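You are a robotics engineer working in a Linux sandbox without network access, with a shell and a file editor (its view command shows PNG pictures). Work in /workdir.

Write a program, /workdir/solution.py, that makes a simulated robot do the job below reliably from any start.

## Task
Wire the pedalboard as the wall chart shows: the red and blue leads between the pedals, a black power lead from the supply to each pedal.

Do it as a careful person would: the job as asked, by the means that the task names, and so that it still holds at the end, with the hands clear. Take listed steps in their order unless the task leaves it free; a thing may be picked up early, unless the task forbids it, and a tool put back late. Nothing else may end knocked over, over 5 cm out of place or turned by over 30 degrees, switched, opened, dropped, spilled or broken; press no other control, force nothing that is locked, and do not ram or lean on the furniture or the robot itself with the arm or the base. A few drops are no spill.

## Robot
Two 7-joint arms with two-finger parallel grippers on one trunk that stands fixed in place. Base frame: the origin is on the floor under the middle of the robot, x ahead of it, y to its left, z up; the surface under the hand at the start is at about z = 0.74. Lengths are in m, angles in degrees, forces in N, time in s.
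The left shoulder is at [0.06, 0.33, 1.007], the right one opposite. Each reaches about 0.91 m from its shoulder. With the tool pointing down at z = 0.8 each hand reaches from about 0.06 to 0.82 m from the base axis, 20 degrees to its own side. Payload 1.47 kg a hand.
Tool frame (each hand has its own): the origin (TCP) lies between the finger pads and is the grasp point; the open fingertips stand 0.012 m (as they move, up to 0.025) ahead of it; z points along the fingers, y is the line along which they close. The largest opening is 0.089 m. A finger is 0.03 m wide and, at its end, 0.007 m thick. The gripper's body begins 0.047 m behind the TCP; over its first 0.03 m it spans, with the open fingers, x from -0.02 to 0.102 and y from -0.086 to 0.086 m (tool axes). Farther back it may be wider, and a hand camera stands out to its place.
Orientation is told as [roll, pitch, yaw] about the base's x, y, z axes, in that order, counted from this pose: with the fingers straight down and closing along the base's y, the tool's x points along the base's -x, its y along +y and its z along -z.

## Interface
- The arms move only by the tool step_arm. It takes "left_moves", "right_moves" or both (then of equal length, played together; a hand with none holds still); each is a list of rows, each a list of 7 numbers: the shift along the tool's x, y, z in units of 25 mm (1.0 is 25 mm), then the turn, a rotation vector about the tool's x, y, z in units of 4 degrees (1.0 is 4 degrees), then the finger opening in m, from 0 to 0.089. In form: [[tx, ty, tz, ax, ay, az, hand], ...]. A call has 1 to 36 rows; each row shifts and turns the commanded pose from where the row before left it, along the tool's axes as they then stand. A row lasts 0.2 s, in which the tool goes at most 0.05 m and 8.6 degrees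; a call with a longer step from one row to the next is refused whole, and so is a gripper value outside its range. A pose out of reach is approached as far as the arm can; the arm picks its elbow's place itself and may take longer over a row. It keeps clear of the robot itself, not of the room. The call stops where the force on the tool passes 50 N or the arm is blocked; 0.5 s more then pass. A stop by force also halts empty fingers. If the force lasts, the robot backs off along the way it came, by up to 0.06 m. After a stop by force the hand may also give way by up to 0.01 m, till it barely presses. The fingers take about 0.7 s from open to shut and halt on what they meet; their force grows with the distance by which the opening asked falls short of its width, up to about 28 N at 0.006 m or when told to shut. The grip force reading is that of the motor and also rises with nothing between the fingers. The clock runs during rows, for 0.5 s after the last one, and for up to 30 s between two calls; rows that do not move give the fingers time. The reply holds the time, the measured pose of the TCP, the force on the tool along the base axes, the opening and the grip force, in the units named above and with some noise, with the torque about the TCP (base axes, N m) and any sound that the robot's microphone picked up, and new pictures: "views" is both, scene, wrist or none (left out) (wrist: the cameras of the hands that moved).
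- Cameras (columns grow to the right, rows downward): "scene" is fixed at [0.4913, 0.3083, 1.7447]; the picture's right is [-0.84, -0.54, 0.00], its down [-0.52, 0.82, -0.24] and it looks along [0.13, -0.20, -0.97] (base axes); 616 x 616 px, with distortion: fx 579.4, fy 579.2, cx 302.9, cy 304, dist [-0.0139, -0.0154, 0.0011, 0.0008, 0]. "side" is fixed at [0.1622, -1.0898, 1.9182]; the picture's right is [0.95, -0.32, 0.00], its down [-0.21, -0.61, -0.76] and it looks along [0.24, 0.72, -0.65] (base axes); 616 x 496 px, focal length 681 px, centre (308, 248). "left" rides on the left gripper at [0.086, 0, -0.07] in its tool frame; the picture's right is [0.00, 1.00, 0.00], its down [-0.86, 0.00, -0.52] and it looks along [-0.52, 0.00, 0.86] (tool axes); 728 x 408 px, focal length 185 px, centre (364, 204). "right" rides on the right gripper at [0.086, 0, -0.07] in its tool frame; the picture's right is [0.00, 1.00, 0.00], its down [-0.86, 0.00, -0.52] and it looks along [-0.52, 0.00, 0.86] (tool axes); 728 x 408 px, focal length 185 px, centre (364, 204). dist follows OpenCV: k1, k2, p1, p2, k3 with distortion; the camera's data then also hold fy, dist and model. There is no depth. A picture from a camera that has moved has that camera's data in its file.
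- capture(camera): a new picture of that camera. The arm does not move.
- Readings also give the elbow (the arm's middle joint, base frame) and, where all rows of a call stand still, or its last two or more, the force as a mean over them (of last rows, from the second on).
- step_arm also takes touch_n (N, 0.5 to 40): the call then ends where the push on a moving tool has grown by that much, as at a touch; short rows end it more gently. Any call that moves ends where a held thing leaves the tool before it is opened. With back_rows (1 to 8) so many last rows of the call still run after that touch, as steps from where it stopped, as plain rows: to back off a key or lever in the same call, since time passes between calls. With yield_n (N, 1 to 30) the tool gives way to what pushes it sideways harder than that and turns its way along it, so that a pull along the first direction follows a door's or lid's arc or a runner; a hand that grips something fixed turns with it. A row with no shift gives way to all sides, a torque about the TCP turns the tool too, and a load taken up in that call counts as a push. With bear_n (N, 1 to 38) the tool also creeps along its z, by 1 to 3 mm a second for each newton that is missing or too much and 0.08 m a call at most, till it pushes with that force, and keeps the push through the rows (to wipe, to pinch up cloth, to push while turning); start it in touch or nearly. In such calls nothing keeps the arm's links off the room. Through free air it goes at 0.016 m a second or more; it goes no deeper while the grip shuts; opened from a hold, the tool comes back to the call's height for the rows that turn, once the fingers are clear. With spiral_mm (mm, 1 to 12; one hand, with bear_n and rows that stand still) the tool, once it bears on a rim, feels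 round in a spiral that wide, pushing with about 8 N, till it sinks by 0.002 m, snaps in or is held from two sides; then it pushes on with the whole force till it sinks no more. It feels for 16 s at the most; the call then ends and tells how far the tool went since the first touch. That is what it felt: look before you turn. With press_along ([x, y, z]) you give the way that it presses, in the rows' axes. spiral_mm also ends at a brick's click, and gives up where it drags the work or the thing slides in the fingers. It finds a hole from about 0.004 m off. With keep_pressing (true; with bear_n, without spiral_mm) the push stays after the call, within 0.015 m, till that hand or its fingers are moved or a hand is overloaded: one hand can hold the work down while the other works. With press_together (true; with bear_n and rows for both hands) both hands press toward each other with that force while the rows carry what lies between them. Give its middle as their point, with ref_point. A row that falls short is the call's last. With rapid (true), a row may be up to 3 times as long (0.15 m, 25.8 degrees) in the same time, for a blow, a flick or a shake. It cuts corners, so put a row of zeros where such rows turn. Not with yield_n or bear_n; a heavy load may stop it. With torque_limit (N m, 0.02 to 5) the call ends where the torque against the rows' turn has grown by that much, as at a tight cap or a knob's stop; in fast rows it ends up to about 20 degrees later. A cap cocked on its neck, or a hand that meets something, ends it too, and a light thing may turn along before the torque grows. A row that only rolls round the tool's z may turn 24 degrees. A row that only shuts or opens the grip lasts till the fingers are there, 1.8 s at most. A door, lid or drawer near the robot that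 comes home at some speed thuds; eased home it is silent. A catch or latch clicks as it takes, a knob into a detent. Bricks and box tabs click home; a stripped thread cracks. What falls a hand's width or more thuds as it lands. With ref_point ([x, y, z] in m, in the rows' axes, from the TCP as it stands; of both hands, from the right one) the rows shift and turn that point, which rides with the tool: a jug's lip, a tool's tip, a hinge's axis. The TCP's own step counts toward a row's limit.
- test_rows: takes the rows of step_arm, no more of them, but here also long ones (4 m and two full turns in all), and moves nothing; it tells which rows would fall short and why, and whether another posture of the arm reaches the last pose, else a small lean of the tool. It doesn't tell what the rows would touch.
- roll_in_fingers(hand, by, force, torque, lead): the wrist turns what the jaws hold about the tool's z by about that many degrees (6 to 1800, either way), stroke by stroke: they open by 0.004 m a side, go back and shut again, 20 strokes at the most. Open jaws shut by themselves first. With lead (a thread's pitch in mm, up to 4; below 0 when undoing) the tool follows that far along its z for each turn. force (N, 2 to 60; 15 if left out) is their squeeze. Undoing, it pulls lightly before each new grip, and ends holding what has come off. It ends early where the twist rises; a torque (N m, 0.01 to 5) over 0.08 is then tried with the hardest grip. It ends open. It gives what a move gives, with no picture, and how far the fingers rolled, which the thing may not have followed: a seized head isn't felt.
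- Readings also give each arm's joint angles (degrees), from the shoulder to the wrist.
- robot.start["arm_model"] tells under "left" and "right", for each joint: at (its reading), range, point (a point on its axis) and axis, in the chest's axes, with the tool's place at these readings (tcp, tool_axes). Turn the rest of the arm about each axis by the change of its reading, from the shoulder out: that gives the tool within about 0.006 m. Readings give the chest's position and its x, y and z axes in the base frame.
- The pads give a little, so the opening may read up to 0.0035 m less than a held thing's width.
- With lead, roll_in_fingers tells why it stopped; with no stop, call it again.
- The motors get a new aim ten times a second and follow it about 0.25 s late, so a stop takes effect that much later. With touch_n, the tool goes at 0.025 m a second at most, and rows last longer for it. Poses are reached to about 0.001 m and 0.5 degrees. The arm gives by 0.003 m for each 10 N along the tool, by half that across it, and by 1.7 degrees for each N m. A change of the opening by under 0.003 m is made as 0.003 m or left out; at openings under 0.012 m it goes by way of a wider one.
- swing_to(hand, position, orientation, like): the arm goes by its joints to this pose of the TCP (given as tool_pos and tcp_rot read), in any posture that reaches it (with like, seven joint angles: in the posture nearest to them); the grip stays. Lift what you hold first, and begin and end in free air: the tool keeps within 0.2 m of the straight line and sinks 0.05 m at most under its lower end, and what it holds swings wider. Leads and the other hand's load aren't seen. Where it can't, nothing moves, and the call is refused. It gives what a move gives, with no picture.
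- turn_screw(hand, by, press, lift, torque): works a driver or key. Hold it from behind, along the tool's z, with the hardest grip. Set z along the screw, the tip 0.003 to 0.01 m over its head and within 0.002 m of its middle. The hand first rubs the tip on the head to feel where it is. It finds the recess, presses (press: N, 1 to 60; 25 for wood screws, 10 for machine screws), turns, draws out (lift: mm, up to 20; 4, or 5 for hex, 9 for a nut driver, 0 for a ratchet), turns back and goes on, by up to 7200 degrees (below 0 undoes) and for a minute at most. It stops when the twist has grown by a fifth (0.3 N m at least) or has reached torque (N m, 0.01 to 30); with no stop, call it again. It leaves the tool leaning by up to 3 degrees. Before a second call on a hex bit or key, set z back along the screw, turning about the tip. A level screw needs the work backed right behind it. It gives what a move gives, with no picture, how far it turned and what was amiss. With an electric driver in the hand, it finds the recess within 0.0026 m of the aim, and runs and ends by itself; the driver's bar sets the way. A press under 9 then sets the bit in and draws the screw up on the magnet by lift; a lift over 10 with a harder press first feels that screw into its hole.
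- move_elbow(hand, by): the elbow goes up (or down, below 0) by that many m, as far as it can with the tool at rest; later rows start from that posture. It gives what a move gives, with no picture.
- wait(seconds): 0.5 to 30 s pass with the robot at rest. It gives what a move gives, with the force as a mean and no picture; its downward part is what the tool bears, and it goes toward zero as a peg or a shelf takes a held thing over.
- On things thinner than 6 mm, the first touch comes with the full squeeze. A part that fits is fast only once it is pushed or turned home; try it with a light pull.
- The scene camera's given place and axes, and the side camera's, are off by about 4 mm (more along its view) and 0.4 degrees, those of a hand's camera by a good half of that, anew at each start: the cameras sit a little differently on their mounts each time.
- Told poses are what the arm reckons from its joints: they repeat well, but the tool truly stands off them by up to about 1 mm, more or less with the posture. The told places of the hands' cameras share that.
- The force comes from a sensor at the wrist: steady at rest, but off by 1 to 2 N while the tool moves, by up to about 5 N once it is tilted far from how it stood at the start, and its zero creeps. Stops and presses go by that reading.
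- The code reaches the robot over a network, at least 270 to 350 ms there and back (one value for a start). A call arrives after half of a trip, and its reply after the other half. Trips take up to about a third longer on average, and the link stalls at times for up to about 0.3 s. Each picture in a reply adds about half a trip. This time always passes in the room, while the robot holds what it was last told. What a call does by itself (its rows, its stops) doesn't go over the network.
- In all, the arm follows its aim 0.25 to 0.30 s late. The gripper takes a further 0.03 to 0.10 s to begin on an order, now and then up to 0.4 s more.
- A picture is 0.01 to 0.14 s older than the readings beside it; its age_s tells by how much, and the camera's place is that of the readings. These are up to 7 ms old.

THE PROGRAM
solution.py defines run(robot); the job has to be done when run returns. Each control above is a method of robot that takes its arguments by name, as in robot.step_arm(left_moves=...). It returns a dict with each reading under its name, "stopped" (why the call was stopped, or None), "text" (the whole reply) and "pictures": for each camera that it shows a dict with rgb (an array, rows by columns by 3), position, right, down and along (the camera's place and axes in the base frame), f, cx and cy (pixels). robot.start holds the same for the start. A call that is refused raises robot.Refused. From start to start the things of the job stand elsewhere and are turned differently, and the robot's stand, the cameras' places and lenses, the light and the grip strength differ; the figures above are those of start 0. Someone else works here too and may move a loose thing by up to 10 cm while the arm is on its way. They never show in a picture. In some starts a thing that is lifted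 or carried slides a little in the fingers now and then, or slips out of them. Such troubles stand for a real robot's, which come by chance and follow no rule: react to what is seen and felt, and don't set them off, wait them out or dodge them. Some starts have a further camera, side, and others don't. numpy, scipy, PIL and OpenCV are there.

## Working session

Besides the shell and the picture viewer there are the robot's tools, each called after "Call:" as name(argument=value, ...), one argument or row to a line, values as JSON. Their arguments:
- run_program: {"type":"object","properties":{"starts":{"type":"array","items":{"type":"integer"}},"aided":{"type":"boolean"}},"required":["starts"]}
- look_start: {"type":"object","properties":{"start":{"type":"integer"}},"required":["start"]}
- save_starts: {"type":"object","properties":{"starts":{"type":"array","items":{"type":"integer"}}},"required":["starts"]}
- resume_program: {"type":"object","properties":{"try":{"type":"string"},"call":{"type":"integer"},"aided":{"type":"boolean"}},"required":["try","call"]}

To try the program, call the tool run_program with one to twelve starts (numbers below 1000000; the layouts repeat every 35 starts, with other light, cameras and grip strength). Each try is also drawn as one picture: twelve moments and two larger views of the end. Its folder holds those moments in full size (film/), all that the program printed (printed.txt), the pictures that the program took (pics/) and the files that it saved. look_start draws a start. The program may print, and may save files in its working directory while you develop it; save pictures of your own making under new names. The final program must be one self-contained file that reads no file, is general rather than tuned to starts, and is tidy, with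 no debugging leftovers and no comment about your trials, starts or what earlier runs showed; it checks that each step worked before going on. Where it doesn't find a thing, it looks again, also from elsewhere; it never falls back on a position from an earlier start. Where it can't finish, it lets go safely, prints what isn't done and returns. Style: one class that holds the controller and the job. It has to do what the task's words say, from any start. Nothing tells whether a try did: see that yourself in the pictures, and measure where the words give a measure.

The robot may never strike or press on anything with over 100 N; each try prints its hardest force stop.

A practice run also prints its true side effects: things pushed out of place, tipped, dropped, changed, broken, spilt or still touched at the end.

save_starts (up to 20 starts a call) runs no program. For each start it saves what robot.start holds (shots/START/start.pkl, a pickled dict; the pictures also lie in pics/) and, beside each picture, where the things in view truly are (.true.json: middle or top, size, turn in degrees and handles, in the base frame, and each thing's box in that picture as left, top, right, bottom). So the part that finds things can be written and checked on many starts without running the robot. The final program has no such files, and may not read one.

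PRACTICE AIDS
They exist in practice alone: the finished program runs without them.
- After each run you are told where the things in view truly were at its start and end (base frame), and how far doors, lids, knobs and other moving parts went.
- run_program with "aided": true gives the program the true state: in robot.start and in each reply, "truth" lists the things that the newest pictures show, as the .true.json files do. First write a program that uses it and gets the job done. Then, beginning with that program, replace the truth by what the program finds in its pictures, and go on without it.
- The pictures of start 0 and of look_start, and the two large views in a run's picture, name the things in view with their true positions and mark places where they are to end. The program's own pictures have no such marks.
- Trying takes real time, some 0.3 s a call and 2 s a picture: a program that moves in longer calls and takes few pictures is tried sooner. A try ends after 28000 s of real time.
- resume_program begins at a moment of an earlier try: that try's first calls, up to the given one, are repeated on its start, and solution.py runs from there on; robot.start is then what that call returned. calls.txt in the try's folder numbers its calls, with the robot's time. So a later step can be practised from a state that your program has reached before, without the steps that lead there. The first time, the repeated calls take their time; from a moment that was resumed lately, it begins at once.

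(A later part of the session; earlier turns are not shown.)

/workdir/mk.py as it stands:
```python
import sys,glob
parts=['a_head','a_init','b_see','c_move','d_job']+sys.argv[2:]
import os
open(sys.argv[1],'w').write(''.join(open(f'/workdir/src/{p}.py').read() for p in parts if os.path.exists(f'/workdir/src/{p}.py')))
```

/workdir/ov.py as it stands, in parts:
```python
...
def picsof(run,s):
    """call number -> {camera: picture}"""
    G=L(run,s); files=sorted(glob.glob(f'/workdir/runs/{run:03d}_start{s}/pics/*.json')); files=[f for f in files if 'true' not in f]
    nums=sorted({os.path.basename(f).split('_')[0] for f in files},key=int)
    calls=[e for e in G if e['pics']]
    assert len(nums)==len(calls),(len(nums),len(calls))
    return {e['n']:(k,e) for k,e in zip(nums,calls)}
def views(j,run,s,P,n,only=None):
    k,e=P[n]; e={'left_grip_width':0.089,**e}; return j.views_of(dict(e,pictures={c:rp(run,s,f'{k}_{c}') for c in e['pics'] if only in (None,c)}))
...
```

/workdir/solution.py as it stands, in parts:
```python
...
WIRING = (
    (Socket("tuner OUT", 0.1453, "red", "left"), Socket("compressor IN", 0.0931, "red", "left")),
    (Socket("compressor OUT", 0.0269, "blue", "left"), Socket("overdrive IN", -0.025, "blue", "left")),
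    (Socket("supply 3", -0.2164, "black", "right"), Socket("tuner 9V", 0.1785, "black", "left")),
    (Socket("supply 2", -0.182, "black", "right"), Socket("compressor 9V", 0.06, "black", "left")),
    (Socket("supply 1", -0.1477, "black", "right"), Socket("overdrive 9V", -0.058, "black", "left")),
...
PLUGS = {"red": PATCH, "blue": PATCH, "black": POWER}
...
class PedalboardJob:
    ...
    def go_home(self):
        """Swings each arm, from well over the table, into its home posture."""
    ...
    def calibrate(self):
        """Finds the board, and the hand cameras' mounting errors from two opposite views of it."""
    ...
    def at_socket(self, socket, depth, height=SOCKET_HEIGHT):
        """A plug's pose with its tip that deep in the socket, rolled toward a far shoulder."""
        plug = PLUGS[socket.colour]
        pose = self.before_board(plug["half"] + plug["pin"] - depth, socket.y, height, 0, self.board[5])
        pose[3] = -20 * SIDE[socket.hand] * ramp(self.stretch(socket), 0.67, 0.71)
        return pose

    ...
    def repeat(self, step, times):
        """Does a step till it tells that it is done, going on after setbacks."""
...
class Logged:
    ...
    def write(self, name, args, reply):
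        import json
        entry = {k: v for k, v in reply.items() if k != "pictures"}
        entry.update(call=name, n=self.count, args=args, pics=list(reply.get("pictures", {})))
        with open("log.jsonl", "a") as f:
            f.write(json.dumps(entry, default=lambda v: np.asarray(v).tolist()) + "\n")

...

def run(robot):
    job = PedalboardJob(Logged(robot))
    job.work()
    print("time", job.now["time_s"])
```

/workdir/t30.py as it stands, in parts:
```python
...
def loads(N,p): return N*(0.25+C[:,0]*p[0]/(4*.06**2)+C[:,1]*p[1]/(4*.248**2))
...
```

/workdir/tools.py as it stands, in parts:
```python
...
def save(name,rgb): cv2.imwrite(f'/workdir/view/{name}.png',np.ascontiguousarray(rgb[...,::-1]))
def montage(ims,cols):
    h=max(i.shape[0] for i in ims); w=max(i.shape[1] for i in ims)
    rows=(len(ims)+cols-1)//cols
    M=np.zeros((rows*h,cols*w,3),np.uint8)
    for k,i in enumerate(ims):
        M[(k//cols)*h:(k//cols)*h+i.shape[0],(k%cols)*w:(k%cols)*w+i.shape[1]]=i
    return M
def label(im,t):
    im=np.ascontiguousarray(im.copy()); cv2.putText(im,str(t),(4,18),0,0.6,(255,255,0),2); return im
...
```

```bash
cd /workdir && cat > mkres.py <<'EOF'
"""mkres.py N [steps]: dev build that resumes with the first N sockets seated"""
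import sys,subprocess
n=int(sys.argv[1]); steps=int(sys.argv[2]) if len(sys.argv)>2 else 60
open('src/res.py','w').write(f'''

def run(robot):
    job = PedalboardJob(Logged(robot))
    job.go_home(); job.calibrate()
    for socket in [s for lead in WIRING for s in lead][:{n}]:
        job.seated.add(socket); job.tries[socket] = 1
        job.whereabouts[socket] = job.at_socket(socket, -0.025, PLUGS[socket.colour]["radius"])
    job.repeat(job.advance, {steps}); job.go_home()
    print(sorted(s.name for s in job.seated))
''')
subprocess.run('python mk.py solution.py dev1 res',shell=True)
EOF
python mkres.py 6 && tail -12 solution.py
```

```text
    job.work()
    print("time", job.now["time_s"])


def run(robot):
    job = PedalboardJob(Logged(robot))
    job.go_home(); job.calibrate()
    for socket in [s for lead in WIRING for s in lead][:6]:
        job.seated.add(socket); job.tries[socket] = 1
        job.whereabouts[socket] = job.at_socket(socket, -0.025, PLUGS[socket.colour]["radius"])
    job.repeat(job.advance, 60); job.go_home()
    print(sorted(s.name for s in job.seated))
```

Call:
resume_program(
  try="runs/032_start224",
  call=182,
)

```text
start 224: the program ran to its end; ended at 1046 s after 248 calls; force stops 0; side effects: none; picture: runs/033_start224/film.png
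truly, at the start (base frame, m): red patch lead middle [0.597, 0.269, 0.744]; red patch plug middle [0.583, 0.376, 0.747], turned 5.0 degrees; red patch plug middle [0.61, 0.162, 0.747], turned 2.0 degrees; blue patch lead middle [0.599, -0.036, 0.744]; blue patch plug middle [0.612, 0.072, 0.747], turned -9.0 degrees; blue patch plug middle [0.587, -0.143, 0.747], turned -13.0 degrees; power lead middle [0.506, 0.07, 0.742]; power plug middle [0.518, 0.325, 0.746], turned -3.0 degrees; power plug middle [0.49, -0.185, 0.746], turned 176.0 degrees; power lead middle [0.484, 0.142, 0.745]; power plug middle [0.475, 0.395, 0.746], turned 1.0 degrees; power plug middle [0.573, -0.084, 0.746], turned -133.0 degrees; power lead middle [0.424, 0.069, 0.742]; power plug middle [0.397, 0.323, 0.746], turned 6.0 degrees; power plug middle [0.448, -0.186, 0.746], turned -174.0 degrees
truly, at the end (base frame, m): red patch lead middle [0.585, 0.201, 0.777]; red patch plug middle [0.653, 0.185, 0.782], turned -84.0 degrees; red patch plug middle [0.649, 0.237, 0.782], turned -103.0 degrees; blue patch lead middle [0.595, 0.083, 0.777]; blue patch plug middle [0.659, 0.12, 0.782], turned -84.0 degrees; blue patch plug middle [0.663, 0.067, 0.782], turned -85.0 degrees; power lead middle [0.577, 0.055, 0.757]; power plug middle [0.636, 0.269, 0.782], turned -80.0 degrees; power plug middle [0.668, -0.123, 0.781], turned -101.0 degrees; power lead middle [0.58, 0.051, 0.759]; power plug middle [0.648, 0.152, 0.782], turned -89.0 degrees; power plug middle [0.667, -0.09, 0.782], turned -84.0 degrees; power lead middle [0.53, -0.026, 0.76]; power plug middle [0.657, 0.034, 0.783], turned -93.0 degrees; power plug middle [0.664, -0.056, 0.782], turned -93.0 degrees; polishing cloth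 middle [0.598, -0.315, 0.752], its own corners [[0.548, -0.215, 0.742], [0.492, -0.389, 0.741], [0.696, -0.408, 0.741], [0.689, -0.222, 0.741]], 44% lying open
Setback: the black plug is held back
Setback: the black plug is held back
Setback: the black plug is held back
Setback: the black plug is held back
['compressor 9V', 'compressor IN', 'compressor OUT', 'overdrive 9V', 'overdrive IN', 'supply 1', 'supply 2', 'supply 3', 'tuner 9V', 'tuner OUT']
```

```bash
cd /workdir && python scan.py 033 | cut -c1-200; grep -v " at \[\|holding\|refit\|landed\|watch" runs/033_start224/notes.txt | cut -c1-170 | head -80
```

```text
== start224 layout 14 calls 249 t 1046 tries 12 pulls 4
   22 t=486 SETBACK the black plug is held back
   53 t=560 SETBACK the black plug is held back
   84 t=629 SETBACK the black plug is held back
   114 t=702 SETBACK the black plug is held back
4 t=440 calibrated [724.1 97.3 740.0 0.0 0.0 4.4] [(422, 0.58, -4.0, -9.0), (411, 0.56, -4.0, -9.0)] [1.5 0.2 -7.5 -0.0 -0.0 -0.0] [3.7 0.7 3.7 0.0 -0.0 -0.0]
8 t=454 sockets [727.3 97.6 740.0 0.0 0.0 4.6] 4/0.67 4/0.81 4/0.89 4/0.92 4/0.66 3/0.71 [(117, 0.45, 3.0, 0.0), (108, 0.41, 3.0, 0.0)]
8 t=454 socket supply 2
8 t=454 merits (575 -81) 4.58 (449 -186) 4.14 (422 -434) 3.18 (551 13) 3.14 (473 398) 2.37 (565 -48) 2.34 (397 323) 2.15 (470 370) 1.89 (569 199) 1.77 (362 170) 0.86
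8 t=454 plan [575.8 -81.5 746.0 0.0 0.0 282.0] right [  0.   0. 180.] True
11 t=463 fits [575.8 -81.5 746.0 0.0 0.0 282.0] [576.3 -79.2 746.0 0.0 0.0 294.0] 0.65496737
14 t=470 grasp [576.3 -79.2 746.0 0.0 0.0 294.0] 0.0116
18 t=478 eased [ 1.2  1.5 -1.3] d): the force on the tool change
22 t=486 SETBACK the black plug is held back
26 t=497 sockets [726.4 97.8 740.0 0.0 0.0 4.5] 4/0.88 3/0.80 3/0.90 3/0.91 3/0.77 -1/0.46 -2/-0.38 [(141, 0.58, -1.0, 0.0), (145, 0.59, -1.0, 0.0)]
26 t=497 socket supply 2
26 t=497 merits (576 -81) 4.53 (450 -188) 4.14 (564 -48) 3.63 (558 23) 3.38 (564 11) 3.09 (561 -20) 2.87 (471 404) 2.41 (396 325) 2.15 (399 481) 1.88 (466 376) 1.30
26 t=497 pull [576.4 -81.5 746.0 0.0 0.0 282.0] [564.2 -22.8 746.0 0.0 0.0 -81.0] right 27
29 t=508 pulling [-1.0 -0.2 -0.6 0.1 0.3 -0.2]
30 t=509 pulling 0.0036
32 t=515 pulled [20.9 -58.8 12.6 0.2 0.3 -0.1] 0.0040
39 t=530 sockets [726.8 97.6 740.0 0.0 0.0 4.5] 3/0.94 3/0.73 3/0.91 3/0.93 3/0.59 -1/0.44 4/-0.35 [(127, 0.48, 0.0, -0.0), (126, 0.48, 0.0, -0.0)]
39 t=530 socket supply 2
39 t=530 merits (561 -80) 4.73 (450 -188) 4.14 (543 5) 3.45 (422 -435) 3.26 (548 -37) 2.49 (471 406) 2.38 (443 302) 2.17 (396 325) 2.15 (560 130) 2.10 (303 -328) 1.25
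39 t=530 plan [561.8 -80.0 746.0 0.0 0.0 288.0] right [  0.   0. 180.] True
42 t=538 fits [561.8 -80.0 746.0 0.0 0.0 288.0] [561.3 -78.1 746.0 0.0 0.0 306.0] 0.6615146
45 t=546 grasp [561.3 -78.1 746.0 0.0 0.0 306.0] 0.0120
49 t=552 eased [ 0.8  1.2 -0.5] ): the force on the tool changed
53 t=560 SETBACK the black plug is held back
57 t=569 sockets [726.4 97.9 740.0 0.0 0.0 4.6] 3/0.67 4/0.73 3/0.90 4/0.88 2/0.63 -1/0.49 -1/-0.22 [(132, 0.5, -0.0, 0.0), (131, 0.5, -0.0, 0.0)]
57 t=569 socket supply 2
57 t=569 merits (564 -81) 4.57 (450 -188) 4.14 (547 -25) 3.48 (549 -55) 3.21 (421 -435) 3.16 (555 71) 2.83 (468 410) 2.44 (535 128) 2.16 (397 323) 2.15 (363 170) 0.95
57 t=569 pull [564.4 -81.5 746.0 0.0 0.0 300.0] [548.2 -45.2 746.0 0.0 0.0 -78.0] right 27
60 t=579 pulling [0.0 0.1 -1.2 -0.1 -0.1 0.0]
61 t=581 pulling 0.0027
63 t=584 pulled [21.0 -58.2 12.0 -0.1 0.0 0.0] 0.0027
70 t=597 sockets [726.5 98.2 740.0 0.0 0.0 4.6] 4/0.87 3/0.77 3/0.89 3/0.92 2/0.74 -1/0.32 2/-0.37 [(133, 0.55, 0.0, 0.0), (140, 0.57, 0.0, 0.0)]
70 t=597 socket supply 2
70 t=597 merits (569 -83) 4.48 (449 -186) 4.14 (552 -59) 3.26 (545 -31) 2.97 (546 -9) 2.86 (551 70) 2.62 (470 415) 2.43 (396 323) 2.15 (399 481) 1.93 (470 386) 1.35
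70 t=597 plan [569.0 -83.0 746.0 0.0 0.0 300.0] right [  0.   0. 180.] True
73 t=607 fits [569.0 -83.0 746.0 0.0 0.0 300.0] [566.8 -79.5 746.0 0.0 0.0 300.0] 0.6873864
76 t=614 grasp [566.8 -79.5 746.0 0.0 0.0 300.0] 0.0120
80 t=621 eased [ 0.6  1.1 -0.7] d): the force on the tool change
84 t=629 SETBACK the black plug is held back
88 t=640 sockets [726.6 97.6 740.0 0.0 0.0 4.6] 4/0.92 4/0.76 4/0.90 3/0.92 3/0.57 -1/0.50 0/-0.34 [(119, 0.45, 0.0, -1.0), (119, 0.45, 0.0, -1.0)]
88 t=640 socket supply 2
88 t=640 merits (567 -83) 4.54 (450 -188) 4.14 (548 -42) 3.52 (422 -435) 3.26 (465 404) 2.49 (561 116) 2.30 (396 325) 2.15 (405 481) 1.95 (303 -327) 1.27 (363 143) 0.73
88 t=640 pull [567.6 -83.0 746.0 0.0 0.0 294.0] [552.3 -46.1 746.0 0.0 0.0 -72.0] right 27
91 t=651 pulling [-0.1 0.7 -0.6 0.1 0.1 0.0]
92 t=652 pulling 0.0027
94 t=656 pulled [25.7 -57.1 13.0 0.1 0.1 0.0] 0.0027
100 t=670 sockets [726.9 97.4 740.0 0.0 0.0 4.5] 4/0.65 3/0.83 4/0.90 4/0.93 3/0.62 -1/0.52 -1/-0.23 [(128, 0.49, 0.0, -0.0), (124, 0.47, 0.0, -0.0)]
100 t=670 socket supply 2
100 t=670 merits (572 -81) 4.31 (450 -188) 4.14 (549 -48) 3.81 (422 -434) 3.16 (563 37) 3.08 (561 110) 2.61 (465 410) 2.49 (396 323) 2.15 (542 145) 2.11 (363 172) 0.71
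100 t=670 plan [572.4 -81.5 746.0 0.0 0.0 306.0] right [  0.   0. 180.] True
103 t=679 fits [572.4 -81.5 746.0 0.0 0.0 306.0] [570.4 -80.6 746.0 0.0 0.0 300.0] 0.6812742
106 t=686 grasp [570.4 -80.6 746.0 0.0 0.0 300.0] 0.0116
110 t=694 eased [ 0.6  1.2 -0.9] d): the force on the tool change
114 t=702 SETBACK the black plug is held back
118 t=712 sockets [726.2 97.6 740.0 0.0 0.0 4.6] 3/0.85 3/0.78 3/0.88 3/0.90 5/0.76 -1/0.32 -2/-0.41 [(147, 0.6, -1.0, 0.0), (141, 0.58, -1.0, 0.0)]
118 t=712 socket supply 2
118 t=712 merits (573 -87) 4.26 (450 -186) 4.14 (555 -45) 3.60 (558 -65) 3.38 (558 -25) 3.09 (576 151) 2.59 (468 401) 2.54 (582 68) 2.53 (396 325) 2.15 (399 481) 1.86
118 t=712 pull [573.2 -87.5 746.0 0.0 0.0 294.0] [558.1 -40.3 746.0 0.0 0.0 -87.0] right 27
121 t=724 pulling [-0.8 -0.2 -1.2 0.1 -0.1 0.2]
122 t=725 pulling 0.0027
124 t=729 pulled [13.9 -59.7 12.4 0.1 -0.1 0.2] 0.0027
131 t=742 sockets [726.5 97.9 740.0 0.0 0.0 4.6] 3/0.94 3/0.77 3/0.89 3/0.89 3/0.62 -1/0.40 1/-0.36 [(128, 0.49, 0.0, 0.0), (119, 0.45, 0.0, 0.0)]
131 t=742 socket supply 2
131 t=742 merits (554 -87) 4.90 (450 -188) 4.14 (546 -45) 3.73 (423 -435) 3.26 (563 41) 2.95 (564 121) 2.52 (468 404) 2.52 (396 325) 2.15 (569 149) 2.10 (303 -328) 1.28
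131 t=742 plan [554.0 -87.5 746.0 0.0 0.0 288.0] right [  0.   0. 180.] True
134 t=751 fits [554.0 -87.5 746.0 0.0 0.0 288.0] [551.9 -85.3 746.0 0.0 0.0 288.0] 0.6685693
137 t=758 grasp [551.9 -85.3 746.0 0.0 0.0 288.0] 0.0116
141 t=766 eased [ 0.2 -0.4 -0.7] 
142 t=766 follower [480.5 376.0 746.0 0.0 0.0 108.0] 0.0448
143 t=772 eased [ 0.6 -0.5 -0.3] 
144 t=772 follower [498.5 322.0 746.0 0.0 0.0 108.0] -0.0120
163 t=819 sockets [727.4 97.5 740.0 0.0 0.0 4.6] 3/0.70 3/0.80 4/0.89 3/0.90 3/0.61 -1/0.63 5/0.54 [(106, 0.41, 3.0, 1.0), (105, 0.4, 3.0, 1.0)]
163 t=819 socket compressor 9V
163 t=819 merits (497 320) 5.84 (536 238) 2.12 (568 142) 1.48 (571 83) 0.70 (421 -435) 0.25 (551 4) 0.13 (560 13) 0.06 (397 323) -0.60 (449 -186) -1.94 (362 169) -2.04
163 t=819 plan [497.9 320.5 746.0 0.0 0.0 114.0] left [  0.   0. 180.] True
166 t=829 fits [497.9 320.5 746.0 0.0 0.0 114.0] [498.6 320.0 746.0 0.0 0.0 114.0] 0.7310229
169 t=835 grasp [498.6 320.0 746.0 0.0 0.0 114.0] 0.0116
189 t=894 sockets [727.1 98.0 740.0 0.0 0.0 4.5] 4/0.86 4/0.84 4/0.92 3/0.92 5/0.71 1/0.44 4/0.65 4/0.67 [(131, 0.54, 2.0, 0.0), (126, 0.52, 2.0, 0.0)]
189 t=894 socket supply 1
189 t=894 merits (449 -188) 4.14 (553 -54) 3.53 (547 -8) 3.40 (553 16) 2.85 (560 44) 2.40 (586 59) 2.30 (397 325) 2.15 (400 481) 1.91 (554 152) 1.81 (590 139) 1.58
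```

```bash
cd /workdir && cat > cu.py <<'EOF'
"""cu.py RUN START n[:hand] ... : pictures taken at those calls"""
from sv import *
run,s=int(sys.argv[1]),int(sys.argv[2]); j=J(); P=picsof(run,s); ims=[]
for a in sys.argv[3:]:
    n,_,h=a.partition(':'); V=views(j,run,s,P,int(n)); V=[v for v in V if not h or v['name'][0]==h]
    im=V[0]['rgb'].astype('u1')[60:330,200:530]
    ims.append(label(np.ascontiguousarray(cv2.resize(gam(im),None,fx=1.25,fy=1.25,interpolation=cv2.INTER_CUBIC)),a))
save('a',montage(ims,3))
EOF
python - <<'EOF'
import json
for l in open('/workdir/runs/033_start224/log.jsonl'):
    e=json.loads(l)
    if e['pics'] and e['n']<145: print(e['n'],e['pics'],end='; ')
EOF
python cu.py 33 224 10 11 41 42 72 73 102 103 134
```

```text
0 ['right', 'left']; 3 ['right', 'left']; 4 ['right', 'left']; 7 ['right', 'left']; 8 ['right', 'left']; 10 ['right']; 11 ['right']; 17 ['left']; 25 ['right', 'left']; 26 ['right', 'left']; 38 ['right', 'left']; 39 ['right', 'left']; 41 ['right']; 42 ['right']; 48 ['left']; 56 ['right', 'left']; 57 ['right', 'left']; 69 ['right', 'left']; 70 ['right', 'left']; 72 ['right']; 73 ['right']; 79 ['left']; 87 ['right', 'left']; 88 ['right', 'left']; 99 ['right', 'left']; 100 ['right', 'left']; 102 ['right']; 103 ['right']; 109 ['left']; 117 ['right', 'left']; 118 ['right', 'left']; 130 ['right', 'left']; 131 ['right', 'left']; 133 ['right']; 134 ['right']; 140 ['left']; 142 ['left']; 144 ['left']; 
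```

View /workdir/view/a.png

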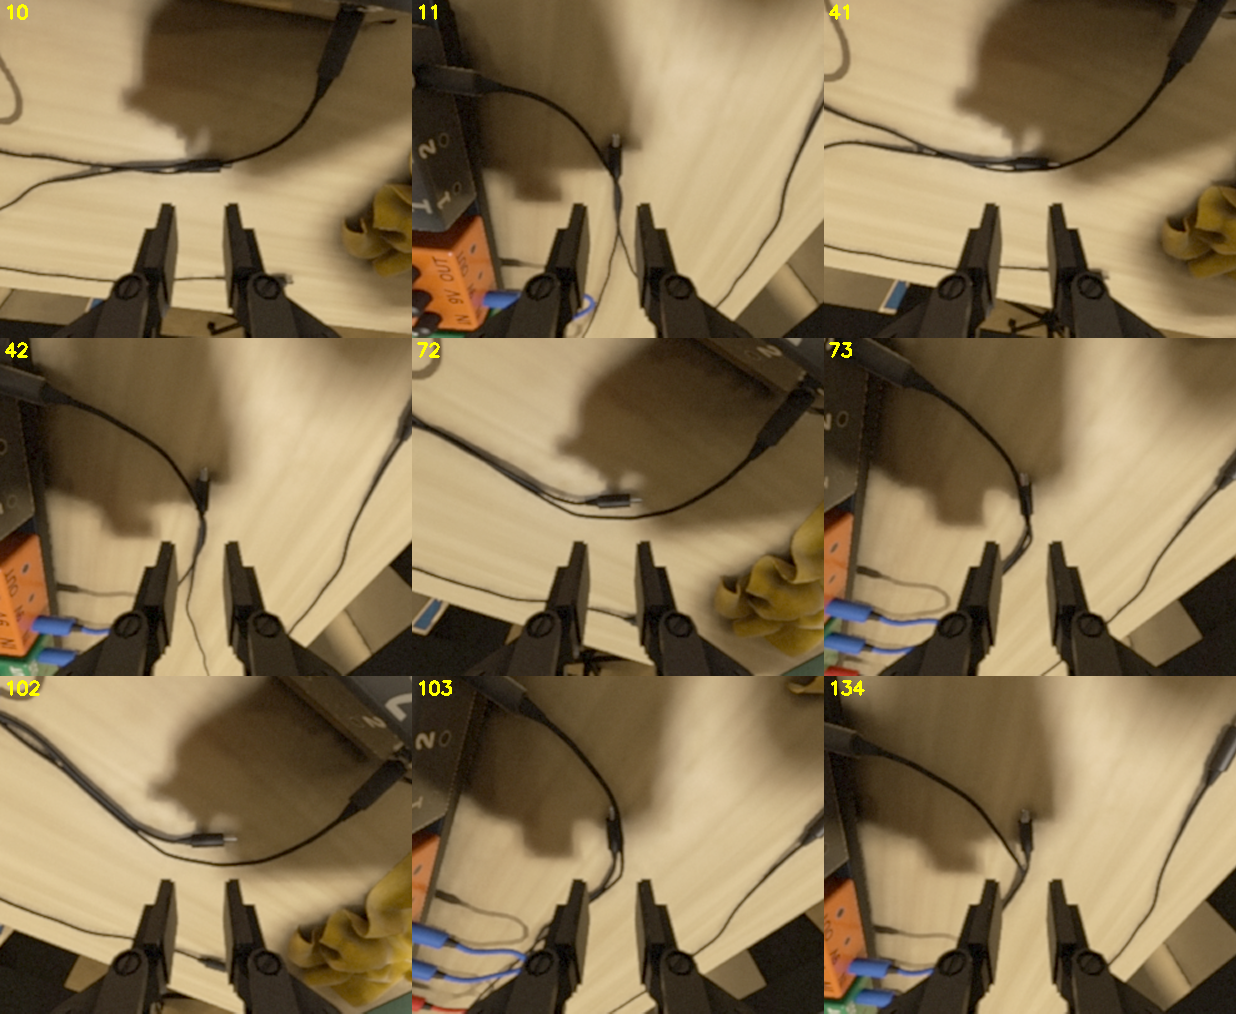

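```bash
cd /workdir && python mk.py solution.py dev1 && tail -4 solution.py
```

```text
def run(robot):
    job = PedalboardJob(Logged(robot))
    job.work()
    print("time", job.now["time_s"])
```

Call:
run_program(
  starts=[202,203,204,205,206,207,208,209,294,283],
)

```text
start 202: the program ran to its end; ended at 734 s after 290 calls; force stops 0; side effects: none; picture: runs/034_start202/film.png
truly, at the start (base frame, m): red patch lead middle [0.617, 0.228, 0.744]; red patch plug middle [0.613, 0.336, 0.747], turned 0.0 degrees; red patch plug middle [0.621, 0.12, 0.747], turned -3.0 degrees; blue patch lead middle [0.569, 0.012, 0.744]; blue patch plug middle [0.554, 0.119, 0.747], turned -168.0 degrees; blue patch plug middle [0.584, -0.095, 0.747], turned 7.0 degrees; power lead middle [0.51, 0.036, 0.743]; power plug middle [0.526, 0.285, 0.746], turned 9.0 degrees; power plug middle [0.483, -0.216, 0.746], turned 176.0 degrees; power lead middle [0.538, 0.131, 0.743]; power plug middle [0.55, 0.379, 0.746], turned 13.0 degrees; power plug middle [0.506, -0.12, 0.746], turned 176.0 degrees; power lead middle [0.457, 0.134, 0.742]; power plug middle [0.466, 0.39, 0.746], turned -2.0 degrees; power plug middle [0.445, -0.121, 0.746], turned 178.0 degrees; pedalboard middle [0.722, 0.181, 0.778], turned -88.0 degrees
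truly, at the end (base frame, m): red patch lead middle [0.586, 0.293, 0.777]; red patch plug middle [0.651, 0.326, 0.782], turned 85.0 degrees; red patch plug middle [0.653, 0.274, 0.782], turned -88.0 degrees; blue patch lead middle [0.589, 0.175, 0.777]; blue patch plug middle [0.655, 0.208, 0.782], turned -82.0 degrees; blue patch plug middle [0.656, 0.156, 0.782], turned -88.0 degrees; power lead middle [0.564, 0.157, 0.762]; power plug middle [0.642, 0.358, 0.782], turned -87.0 degrees; power plug middle [0.654, -0.035, 0.782], turned -92.0 degrees; power lead middle [0.54, 0.085, 0.756]; power plug middle [0.645, 0.241, 0.781], turned -86.0 degrees; power plug middle [0.653, -0.002, 0.782], turned -96.0 degrees; power lead middle [0.52, 0.066, 0.758]; power plug middle [0.649, 0.123, 0.782], turned -83.0 degrees; power plug middle [0.652, 0.033, 0.782], turned -99.0 degrees; polishing cloth middle [0.597, -0.315, 0.752], its own corners [[0.548, -0.215, 0.742], [0.492, -0.39, 0.741], [0.696, -0.408, 0.741], [0.689, -0.222, 0.741]], 44% lying open
All ten plugs are home.
time 733.8

start 203: the program ran to its end; ended at 771 s after 307 calls; force stops 0; side effects: none; picture: runs/034_start203/film.png
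truly, at the start (base frame, m): red patch lead middle [0.606, 0.274, 0.744]; red patch plug middle [0.61, 0.382, 0.747], turned -4.0 degrees; red patch plug middle [0.602, 0.166, 0.747], turned -8.0 degrees; blue patch lead middle [0.564, 0.008, 0.744]; blue patch plug middle [0.559, 0.116, 0.747], turned 1.0 degrees; blue patch plug middle [0.572, -0.1, 0.747], turned -173.0 degrees; power lead middle [0.547, 0.076, 0.742]; power plug middle [0.533, 0.332, 0.746], turned 3.0 degrees; power plug middle [0.559, -0.179, 0.746], turned -177.0 degrees; power lead middle [0.476, 0.059, 0.743]; power plug middle [0.404, 0.303, 0.746], turned 14.0 degrees; power plug middle [0.504, -0.193, 0.746], turned -178.0 degrees; power lead middle [0.489, 0.166, 0.742]; power plug middle [0.507, 0.42, 0.746], turned -7.0 degrees; power plug middle [0.445, -0.084, 0.746], turned 175.0 degrees; pedalboard middle [0.719, 0.152, 0.778], turned -90.0 degrees
truly, at the end (base frame, m): red patch lead middle [0.589, 0.265, 0.777]; red patch plug middle [0.655, 0.245, 0.782], turned 91.0 degrees; red patch plug middle [0.655, 0.298, 0.782], turned 92.0 degrees; blue patch lead middle [0.59, 0.148, 0.777]; blue patch plug middle [0.656, 0.18, 0.782], turned -76.0 degrees; blue patch plug middle [0.657, 0.127, 0.782], turned -89.0 degrees; power lead middle [0.569, 0.132, 0.757]; power plug middle [0.646, 0.33, 0.782], turned -86.0 degrees; power plug middle [0.651, -0.063, 0.782], turned -140.0 degrees; power lead middle [0.528, 0.083, 0.757]; power plug middle [0.647, 0.212, 0.782], turned -89.0 degrees; power plug middle [0.65, -0.029, 0.782], turned -96.0 degrees; power lead middle [0.518, 0.045, 0.758]; power plug middle [0.649, 0.094, 0.782], turned -87.0 degrees; power plug middle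 [0.65, 0.005, 0.782], turned 102.0 degrees; polishing cloth middle [0.597, -0.315, 0.752], its own corners [[0.548, -0.215, 0.742], [0.492, -0.39, 0.741], [0.696, -0.408, 0.741], [0.689, -0.222, 0.741]], 44% lying open
All ten plugs are home.
time 771.1

start 204: the program ran to its end; ended at 829 s after 326 calls; force stops 0; side effects: none; picture: runs/034_start204/film.png
truly, at the start (base frame, m): red patch lead middle [0.606, 0.265, 0.744]; red patch plug middle [0.617, 0.372, 0.747], turned -8.0 degrees; red patch plug middle [0.594, 0.158, 0.747], turned -11.0 degrees; blue patch lead middle [0.609, -0.075, 0.745]; blue patch plug middle [0.564, 0.023, 0.747], turned 21.0 degrees; blue patch plug middle [0.651, -0.174, 0.747], turned -154.0 degrees; power lead middle [0.57, 0.151, 0.742]; power plug middle [0.535, 0.404, 0.746], turned 8.0 degrees; power plug middle [0.602, -0.103, 0.746], turned -171.0 degrees; power lead middle [0.528, 0.147, 0.742]; power plug middle [0.497, 0.401, 0.746], turned 7.0 degrees; power plug middle [0.556, -0.107, 0.746], turned -173.0 degrees; power lead middle [0.475, 0.081, 0.742]; power plug middle [0.45, 0.336, 0.746], turned 5.0 degrees; power plug middle [0.497, -0.174, 0.746], turned -175.0 degrees
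truly, at the end (base frame, m): red patch lead middle [0.604, 0.269, 0.777]; red patch plug middle [0.67, 0.248, 0.782], turned 89.0 degrees; red patch plug middle [0.671, 0.3, 0.782], turned -98.0 degrees; blue patch lead middle [0.603, 0.151, 0.777]; blue patch plug middle [0.67, 0.182, 0.782], turned -90.0 degrees; blue patch plug middle [0.67, 0.13, 0.782], turned -90.0 degrees; power lead middle [0.582, 0.135, 0.757]; power plug middle [0.663, 0.333, 0.782], turned -89.0 degrees; power plug middle [0.66, -0.061, 0.782], turned 175.0 degrees; power lead middle [0.54, 0.087, 0.757]; power plug middle [0.662, 0.215, 0.782], turned -88.0 degrees; power plug middle [0.66, -0.027, 0.782], turned 96.0 degrees; power lead middle [0.53, 0.043, 0.758]; power plug middle [0.661, 0.097, 0.781], turned -83.0 degrees; power plug middle [0.66, 0.007, 0.781], turned -106.0 degrees; polishing cloth middle [0.598, -0.315, 0.752], its own corners [[0.548, -0.215, 0.742], [0.492, -0.389, 0.741], [0.696, -0.408, 0.741], [0.689, -0.222, 0.741]], 44% lying open
All ten plugs are home.
time 828.7

start 205: the program ran to its end; ended at 725 s after 305 calls; force stops 0; side effects: none; picture: runs/034_start205/film.png
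truly, at the start (base frame, m): red patch lead middle [0.574, 0.338, 0.744]; red patch plug middle [0.574, 0.446, 0.747], turned -2.0 degrees; red patch plug middle [0.574, 0.23, 0.747], turned -5.0 degrees; blue patch lead middle [0.585, 0.025, 0.744]; blue patch plug middle [0.588, 0.133, 0.747], turned -4.0 degrees; blue patch plug middle [0.582, -0.083, 0.747], turned -7.0 degrees; power lead middle [0.523, 0.1, 0.742]; power plug middle [0.54, 0.355, 0.746], turned -4.0 degrees; power plug middle [0.5, -0.154, 0.746], turned 176.0 degrees; power lead middle [0.5, 0.224, 0.743]; power plug middle [0.484, 0.478, 0.746], turned 3.0 degrees; power plug middle [0.517, -0.031, 0.746], turned -169.0 degrees; power lead middle [0.435, 0.098, 0.742]; power plug middle [0.411, 0.352, 0.746], turned 5.0 degrees; power plug middle [0.457, -0.157, 0.746], turned -175.0 degrees; pedalboard middle [0.697, 0.156, 0.778], turned -87.0 degrees
truly, at the end (base frame, m): red patch lead middle [0.572, 0.268, 0.777]; red patch plug middle [0.638, 0.249, 0.782], turned 92.0 degrees; red patch plug middle [0.637, 0.301, 0.782], turned 93.0 degrees; blue patch lead middle [0.574, 0.15, 0.777]; blue patch plug middle [0.64, 0.183, 0.782], turned -87.0 degrees; blue patch plug middle [0.641, 0.131, 0.782], turned -89.0 degrees; power lead middle [0.513, 0.085, 0.757]; power plug middle [0.631, 0.216, 0.782], turned -85.0 degrees; power plug middle [0.637, -0.026, 0.782], turned 115.0 degrees; power lead middle [0.554, 0.134, 0.757]; power plug middle [0.628, 0.334, 0.782], turned -87.0 degrees; power plug middle [0.637, -0.06, 0.782], turned -102.0 degrees; power lead middle [0.504, 0.041, 0.758]; power plug middle [0.634, 0.098, 0.782], turned 82.0 degrees; power plug middle [0.636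, 0.008, 0.781], turned 136.0 degrees; polishing cloth middle [0.597, -0.265, 0.752], its own corners [[0.548, -0.165, 0.742], [0.492, -0.34, 0.741], [0.696, -0.358, 0.741], [0.689, -0.172, 0.741]], 44% lying open
All ten plugs are home.
time 724.5

start 206: the program ran to its end; ended at 826 s after 325 calls; force stops 0; side effects: none; picture: runs/034_start206/film.png
truly, at the start (base frame, m): red patch lead middle [0.544, 0.313, 0.744]; red patch plug middle [0.548, 0.42, 0.747], turned -5.0 degrees; red patch plug middle [0.539, 0.205, 0.747], turned -8.0 degrees; blue patch lead middle [0.549, -0.039, 0.744]; blue patch plug middle [0.548, 0.069, 0.747], turned -2.0 degrees; blue patch plug middle [0.55, -0.147, 0.747], turned -5.0 degrees; power lead middle [0.452, 0.054, 0.742]; power plug middle [0.472, 0.309, 0.746], turned -3.0 degrees; power plug middle [0.427, -0.201, 0.746], turned 176.0 degrees; power lead middle [0.451, 0.13, 0.743]; power plug middle [0.463, 0.385, 0.746], turned -2.0 degrees; power plug middle [0.442, -0.125, 0.746], turned 176.0 degrees; power lead middle [0.365, 0.14, 0.742]; power plug middle [0.377, 0.396, 0.746], turned -3.0 degrees; power plug middle [0.351, -0.115, 0.746], turned 177.0 degrees; pedalboard middle [0.668, 0.136, 0.778], turned -83.0 degrees
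truly, at the end (base frame, m): red patch lead middle [0.524, 0.231, 0.777]; red patch plug middle [0.593, 0.22, 0.782], turned 98.0 degrees; red patch plug middle [0.586, 0.272, 0.782], turned 102.0 degrees; blue patch lead middle [0.541, 0.115, 0.777]; blue patch plug middle [0.602, 0.155, 0.782], turned -74.0 degrees; blue patch plug middle [0.61, 0.103, 0.782], turned -82.0 degrees; power lead middle [0.488, 0.041, 0.757]; power plug middle [0.59, 0.187, 0.782], turned -79.0 degrees; power plug middle [0.624, -0.053, 0.782], turned -84.0 degrees; power lead middle [0.523, 0.096, 0.756]; power plug middle [0.573, 0.303, 0.782], turned -60.0 degrees; power plug middle [0.628, -0.086, 0.782], turned 101.0 degrees; power lead middle [0.482, 0.005, 0.758]; power plug middle [0.606, 0.07, 0.782], turned -82.0 degrees; power plug middle [0.618, -0.02, 0.781], turned -97.0 degrees; polishing cloth middle [0.547, -0.315, 0.752], its own corners [[0.498, -0.215, 0.742], [0.442, -0.39, 0.741], [0.646, -0.408, 0.741], [0.639, -0.222, 0.741]], 44% lying open
Setback: the plug did not snap into supply 3
All ten plugs are home.
time 825.9

start 207: the program ran to its end; ended at 894 s after 355 calls; force stops 0; side effects: none; picture: runs/034_start207/film.png
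truly, at the start (base frame, m): red patch lead middle [0.623, 0.279, 0.744]; red patch plug middle [0.633, 0.387, 0.747], turned -8.0 degrees; red patch plug middle [0.612, 0.172, 0.747], turned -11.0 degrees; blue patch lead middle [0.645, -0.068, 0.744]; blue patch plug middle [0.627, 0.039, 0.747], turned 7.0 degrees; blue patch plug middle [0.662, -0.174, 0.747], turned 4.0 degrees; power lead middle [0.587, 0.095, 0.742]; power plug middle [0.596, 0.35, 0.746], turned -2.0 degrees; power plug middle [0.576, -0.161, 0.746], turned 178.0 degrees; power lead middle [0.511, 0.013, 0.743]; power plug middle [0.516, 0.268, 0.746], turned -3.0 degrees; power plug middle [0.501, -0.242, 0.746], turned 179.0 degrees; power lead middle [0.52, 0.166, 0.742]; power plug middle [0.56, 0.419, 0.746], turned -9.0 degrees; power plug middle [0.481, -0.086, 0.746], turned 171.0 degrees
truly, at the end (base frame, m): red patch lead middle [0.654, 0.269, 0.778]; red patch plug middle [0.716, 0.237, 0.782], turned 81.0 degrees; red patch plug middle [0.725, 0.289, 0.782], turned 87.0 degrees; blue patch lead middle [0.635, 0.153, 0.777]; blue patch plug middle [0.706, 0.173, 0.782], turned 74.0 degrees; blue patch plug middle [0.697, 0.121, 0.782], turned -99.0 degrees; power lead middle [0.612, 0.14, 0.757]; power plug middle [0.722, 0.323, 0.782], turned -95.0 degrees; power plug middle [0.658, -0.066, 0.782], turned -106.0 degrees; power lead middle [0.563, 0.094, 0.757]; power plug middle [0.703, 0.207, 0.782], turned -92.0 degrees; power plug middle [0.664, -0.032, 0.782], turned -109.0 degrees; power lead middle [0.546, 0.059, 0.758]; power plug middle [0.684, 0.09, 0.782], turned -97.0 degrees; power plug middle [0.669, 0.001, 0.782], turned -105.0 degrees; polishing cloth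 middle [0.648, -0.315, 0.752], its own corners [[0.598, -0.215, 0.742], [0.542, -0.389, 0.741], [0.746, -0.408, 0.741], [0.739, -0.222, 0.741]], 44% lying open
Setback: the fingers landed on something beside the red plug
Setback: the fingers landed on something beside the black plug
All ten plugs are home.
time 893.4

start 208: the program ran to its end; ended at 861 s after 355 calls; force stops 0; side effects: none; picture: runs/034_start208/film.png
truly, at the start (base frame, m): red patch lead middle [0.567, 0.262, 0.744]; red patch plug middle [0.57, 0.37, 0.747], turned -4.0 degrees; red patch plug middle [0.563, 0.154, 0.747], turned -7.0 degrees; blue patch lead middle [0.591, -0.07, 0.744]; blue patch plug middle [0.57, 0.036, 0.747], turned 9.0 degrees; blue patch plug middle [0.611, -0.176, 0.747], turned 6.0 degrees; power lead middle [0.516, 0.035, 0.742]; power plug middle [0.536, 0.289, 0.746], turned -4.0 degrees; power plug middle [0.492, -0.218, 0.746], turned 176.0 degrees; power lead middle [0.504, 0.18, 0.743]; power plug middle [0.501, 0.434, 0.746], turned 1.0 degrees; power plug middle [0.521, -0.073, 0.746], turned -165.0 degrees; power lead middle [0.398, 0.098, 0.742]; power plug middle [0.392, 0.354, 0.746], turned 1.0 degrees; power plug middle [0.402, -0.158, 0.746], turned -179.0 degrees; pedalboard middle [0.709, 0.135, 0.778], turned -83.0 degrees
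truly, at the end (base frame, m): red patch lead middle [0.564, 0.235, 0.777]; red patch plug middle [0.632, 0.222, 0.782], turned 97.0 degrees; red patch plug middle [0.626, 0.274, 0.782], turned 99.0 degrees; blue patch lead middle [0.578, 0.118, 0.777]; blue patch plug middle [0.64, 0.157, 0.782], turned 95.0 degrees; blue patch plug middle [0.647, 0.105, 0.782], turned 98.0 degrees; power lead middle [0.524, 0.046, 0.757]; power plug middle [0.628, 0.188, 0.782], turned -79.0 degrees; power plug middle [0.658, -0.052, 0.782], turned -170.0 degrees; power lead middle [0.561, 0.098, 0.756]; power plug middle [0.614, 0.305, 0.782], turned -80.0 degrees; power plug middle [0.662, -0.086, 0.782], turned -86.0 degrees; power lead middle [0.519, 0.004, 0.759]; power plug middle [0.643, 0.071, 0.782], turned -84.0 degrees; power plug middle [0.654, -0.018, 0.782], turned 102.0 degrees; polishing cloth middle [0.597, -0.315, 0.752], its own corners [[0.548, -0.215, 0.742], [0.492, -0.39, 0.741], [0.696, -0.408, 0.741], [0.689, -0.222, 0.741]], 44% lying open
Setback: the black plug is no longer there
Setback: the black plug is no longer there
Setback: the fingers landed on something beside the black plug
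Setback: the fingers landed on something beside the black plug
All ten plugs are home.
time 860.4

start 209: the program ran to its end; ended at 837 s after 326 calls; force stops 0; side effects: none; picture: runs/034_start209/film.png
truly, at the start (base frame, m): red patch lead middle [0.605, 0.28, 0.744]; red patch plug middle [0.602, 0.388, 0.747], turned -1.0 degrees; red patch plug middle [0.607, 0.172, 0.747], turned -4.0 degrees; blue patch lead middle [0.569, 0.018, 0.744]; blue patch plug middle [0.562, 0.126, 0.747], turned 2.0 degrees; blue patch plug middle [0.576, -0.09, 0.747], turned -1.0 degrees; power lead middle [0.512, 0.047, 0.742]; power plug middle [0.536, 0.301, 0.746], turned -5.0 degrees; power plug middle [0.486, -0.206, 0.746], turned 178.0 degrees; power lead middle [0.499, 0.136, 0.743]; power plug middle [0.503, 0.39, 0.746], turned 0.0 degrees; power plug middle [0.504, -0.117, 0.746], turned 180.0 degrees; power lead middle [0.44, 0.129, 0.742]; power plug middle [0.464, 0.384, 0.746], turned -6.0 degrees; power plug middle [0.414, -0.125, 0.746], turned 174.0 degrees; pedalboard middle [0.712, 0.177, 0.778], turned -90.0 degrees
truly, at the end (base frame, m): red patch lead middle [0.579, 0.292, 0.778]; red patch plug middle [0.645, 0.272, 0.782], turned 91.0 degrees; red patch plug middle [0.645, 0.324, 0.782], turned 90.0 degrees; blue patch lead middle [0.58, 0.174, 0.777]; blue patch plug middle [0.646, 0.206, 0.782], turned -87.0 degrees; blue patch plug middle [0.646, 0.154, 0.782], turned -90.0 degrees; power lead middle [0.558, 0.157, 0.757]; power plug middle [0.637, 0.357, 0.782], turned -86.0 degrees; power plug middle [0.638, -0.037, 0.782], turned -98.0 degrees; power lead middle [0.577, 0.106, 0.755]; power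 plug middle [0.637, 0.239, 0.782], turned -90.0 degrees; power plug middle [0.638, -0.003, 0.782], turned -94.0 degrees; power lead middle [0.507, 0.069, 0.757]; power plug middle [0.638, 0.121, 0.782], turned -6.0 degrees; power plug middle [0.638, 0.031, 0.781], turned 124.0 degrees; polishing cloth middle [0.597, -0.315, 0.752], its own corners [[0.548, -0.215, 0.742], [0.492, -0.39, 0.741], [0.696, -0.408, 0.741], [0.689, -0.222, 0.741]], 44% lying open
Setback: the plug binds in the mouth of compressor IN
All ten plugs are home.
time 837.2

start 294: the program ran to its end; ended at 812 s after 321 calls; force stops 0; side effects: none; picture: runs/034_start294/film.png
truly, at the start (base frame, m): red patch lead middle [0.597, 0.269, 0.744]; red patch plug middle [0.583, 0.376, 0.747], turned 5.0 degrees; red patch plug middle [0.611, 0.162, 0.747], turned 2.0 degrees; blue patch lead middle [0.599, -0.036, 0.744]; blue patch plug middle [0.612, 0.071, 0.747], turned -9.0 degrees; blue patch plug middle [0.587, -0.143, 0.747], turned -13.0 degrees; power lead middle [0.506, 0.07, 0.742]; power plug middle [0.518, 0.325, 0.746], turned -3.0 degrees; power plug middle [0.49, -0.185, 0.746], turned 176.0 degrees; power lead middle [0.485, 0.142, 0.745]; power plug middle [0.475, 0.395, 0.746], turned 1.0 degrees; power plug middle [0.573, -0.085, 0.746], turned -133.0 degrees; power lead middle [0.424, 0.069, 0.742]; power plug middle [0.397, 0.323, 0.746], turned 6.0 degrees; power plug middle [0.448, -0.186, 0.746], turned -174.0 degrees; pedalboard middle [0.721, 0.096, 0.778], turned -85.0 degrees
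truly, at the end (base frame, m): red patch lead middle [0.589, 0.206, 0.78]; red patch plug middle [0.657, 0.185, 0.782], turned -85.0 degrees; red patch plug middle [0.654, 0.237, 0.782], turned -86.0 degrees; blue patch lead middle [0.598, 0.083, 0.777]; blue patch plug middle [0.662, 0.12, 0.782], turned -84.0 degrees; blue patch plug middle [0.666, 0.067, 0.782], turned -86.0 degrees; power lead middle [0.54, 0.016, 0.757]; power plug middle [0.652, 0.152, 0.782], turned -83.0 degrees; power plug middle [0.67, -0.09, 0.782], turned 118.0 degrees; power lead middle [0.581, 0.068, 0.759]; power plug middle [0.643, 0.269, 0.782], turned 95.0 degrees; power plug middle [0.672, -0.123, 0.781], turned 91.0 degrees; power lead middle [0.534, -0.029, 0.759]; power plug middle [0.661, 0.034, 0.782], turned -78.0 degrees; power plug middle [0.667, -0.056, 0.782], turned 96.0 degrees; polishing cloth middle [0.597, -0.315, 0.752], its own corners [[0.548, -0.215, 0.742], [0.492, -0.39, 0.741], [0.696, -0.408, 0.741], [0.689, -0.222, 0.741]], 44% lying open
Setback: the fingers landed on something beside the red plug
All ten plugs are home.
time 812.2

start 283: the program ran to its end; ended at 723 s after 296 calls; force stops 0; side effects: none; picture: runs/034_start283/film.png
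truly, at the start (base frame, m): red patch lead middle [0.637, 0.273, 0.744]; red patch plug middle [0.637, 0.381, 0.747], turned -2.0 degrees; red patch plug middle [0.637, 0.165, 0.747], turned -5.0 degrees; blue patch lead middle [0.637, -0.07, 0.744]; blue patch plug middle [0.648, 0.037, 0.747], turned -8.0 degrees; blue patch plug middle [0.626, -0.178, 0.747], turned -11.0 degrees; power lead middle [0.559, 0.058, 0.742]; power plug middle [0.584, 0.312, 0.746], turned -6.0 degrees; power plug middle [0.532, -0.197, 0.746], turned 174.0 degrees; power lead middle [0.536, 0.124, 0.742]; power plug middle [0.548, 0.38, 0.746], turned -3.0 degrees; power plug middle [0.522, -0.131, 0.746], turned 177.0 degrees; power lead middle [0.453, 0.163, 0.742]; power plug middle [0.454, 0.418, 0.746], turned -1.0 degrees; power plug middle [0.449, -0.093, 0.746], turned 179.0 degrees
truly, at the end (base frame, m): red patch lead middle [0.627, 0.198, 0.777]; red patch plug middle [0.696, 0.185, 0.782], turned 98.0 degrees; red patch plug middle [0.689, 0.237, 0.782], turned 108.0 degrees; blue patch lead middle [0.643, 0.081, 0.777]; blue patch plug middle [0.705, 0.12, 0.782], turned -81.0 degrees; blue patch plug middle [0.712, 0.069, 0.782], turned -82.0 degrees; power lead middle [0.623, 0.062, 0.757]; power plug middle [0.676, 0.269, 0.782], turned -81.0 degrees; power plug middle [0.729, -0.121, 0.782], turned -87.0 degrees; power lead middle [0.588, 0.01, 0.757]; power plug middle [0.692, 0.152, 0.782], turned -80.0 degrees; power plug middle [0.724, -0.088, 0.782], turned -86.0 degrees; power lead middle [0.584, -0.027, 0.759]; power plug middle [0.708, 0.035, 0.782], turned -82.0 degrees; power plug middle [0.72, -0.054, 0.782], turned -84.0 degrees; polishing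 cloth middle [0.648, -0.315, 0.752], its own corners [[0.598, -0.215, 0.742], [0.542, -0.389, 0.741], [0.746, -0.408, 0.741], [0.739, -0.222, 0.741]], 44% lying open
All ten plugs are home.
time 723.3
```

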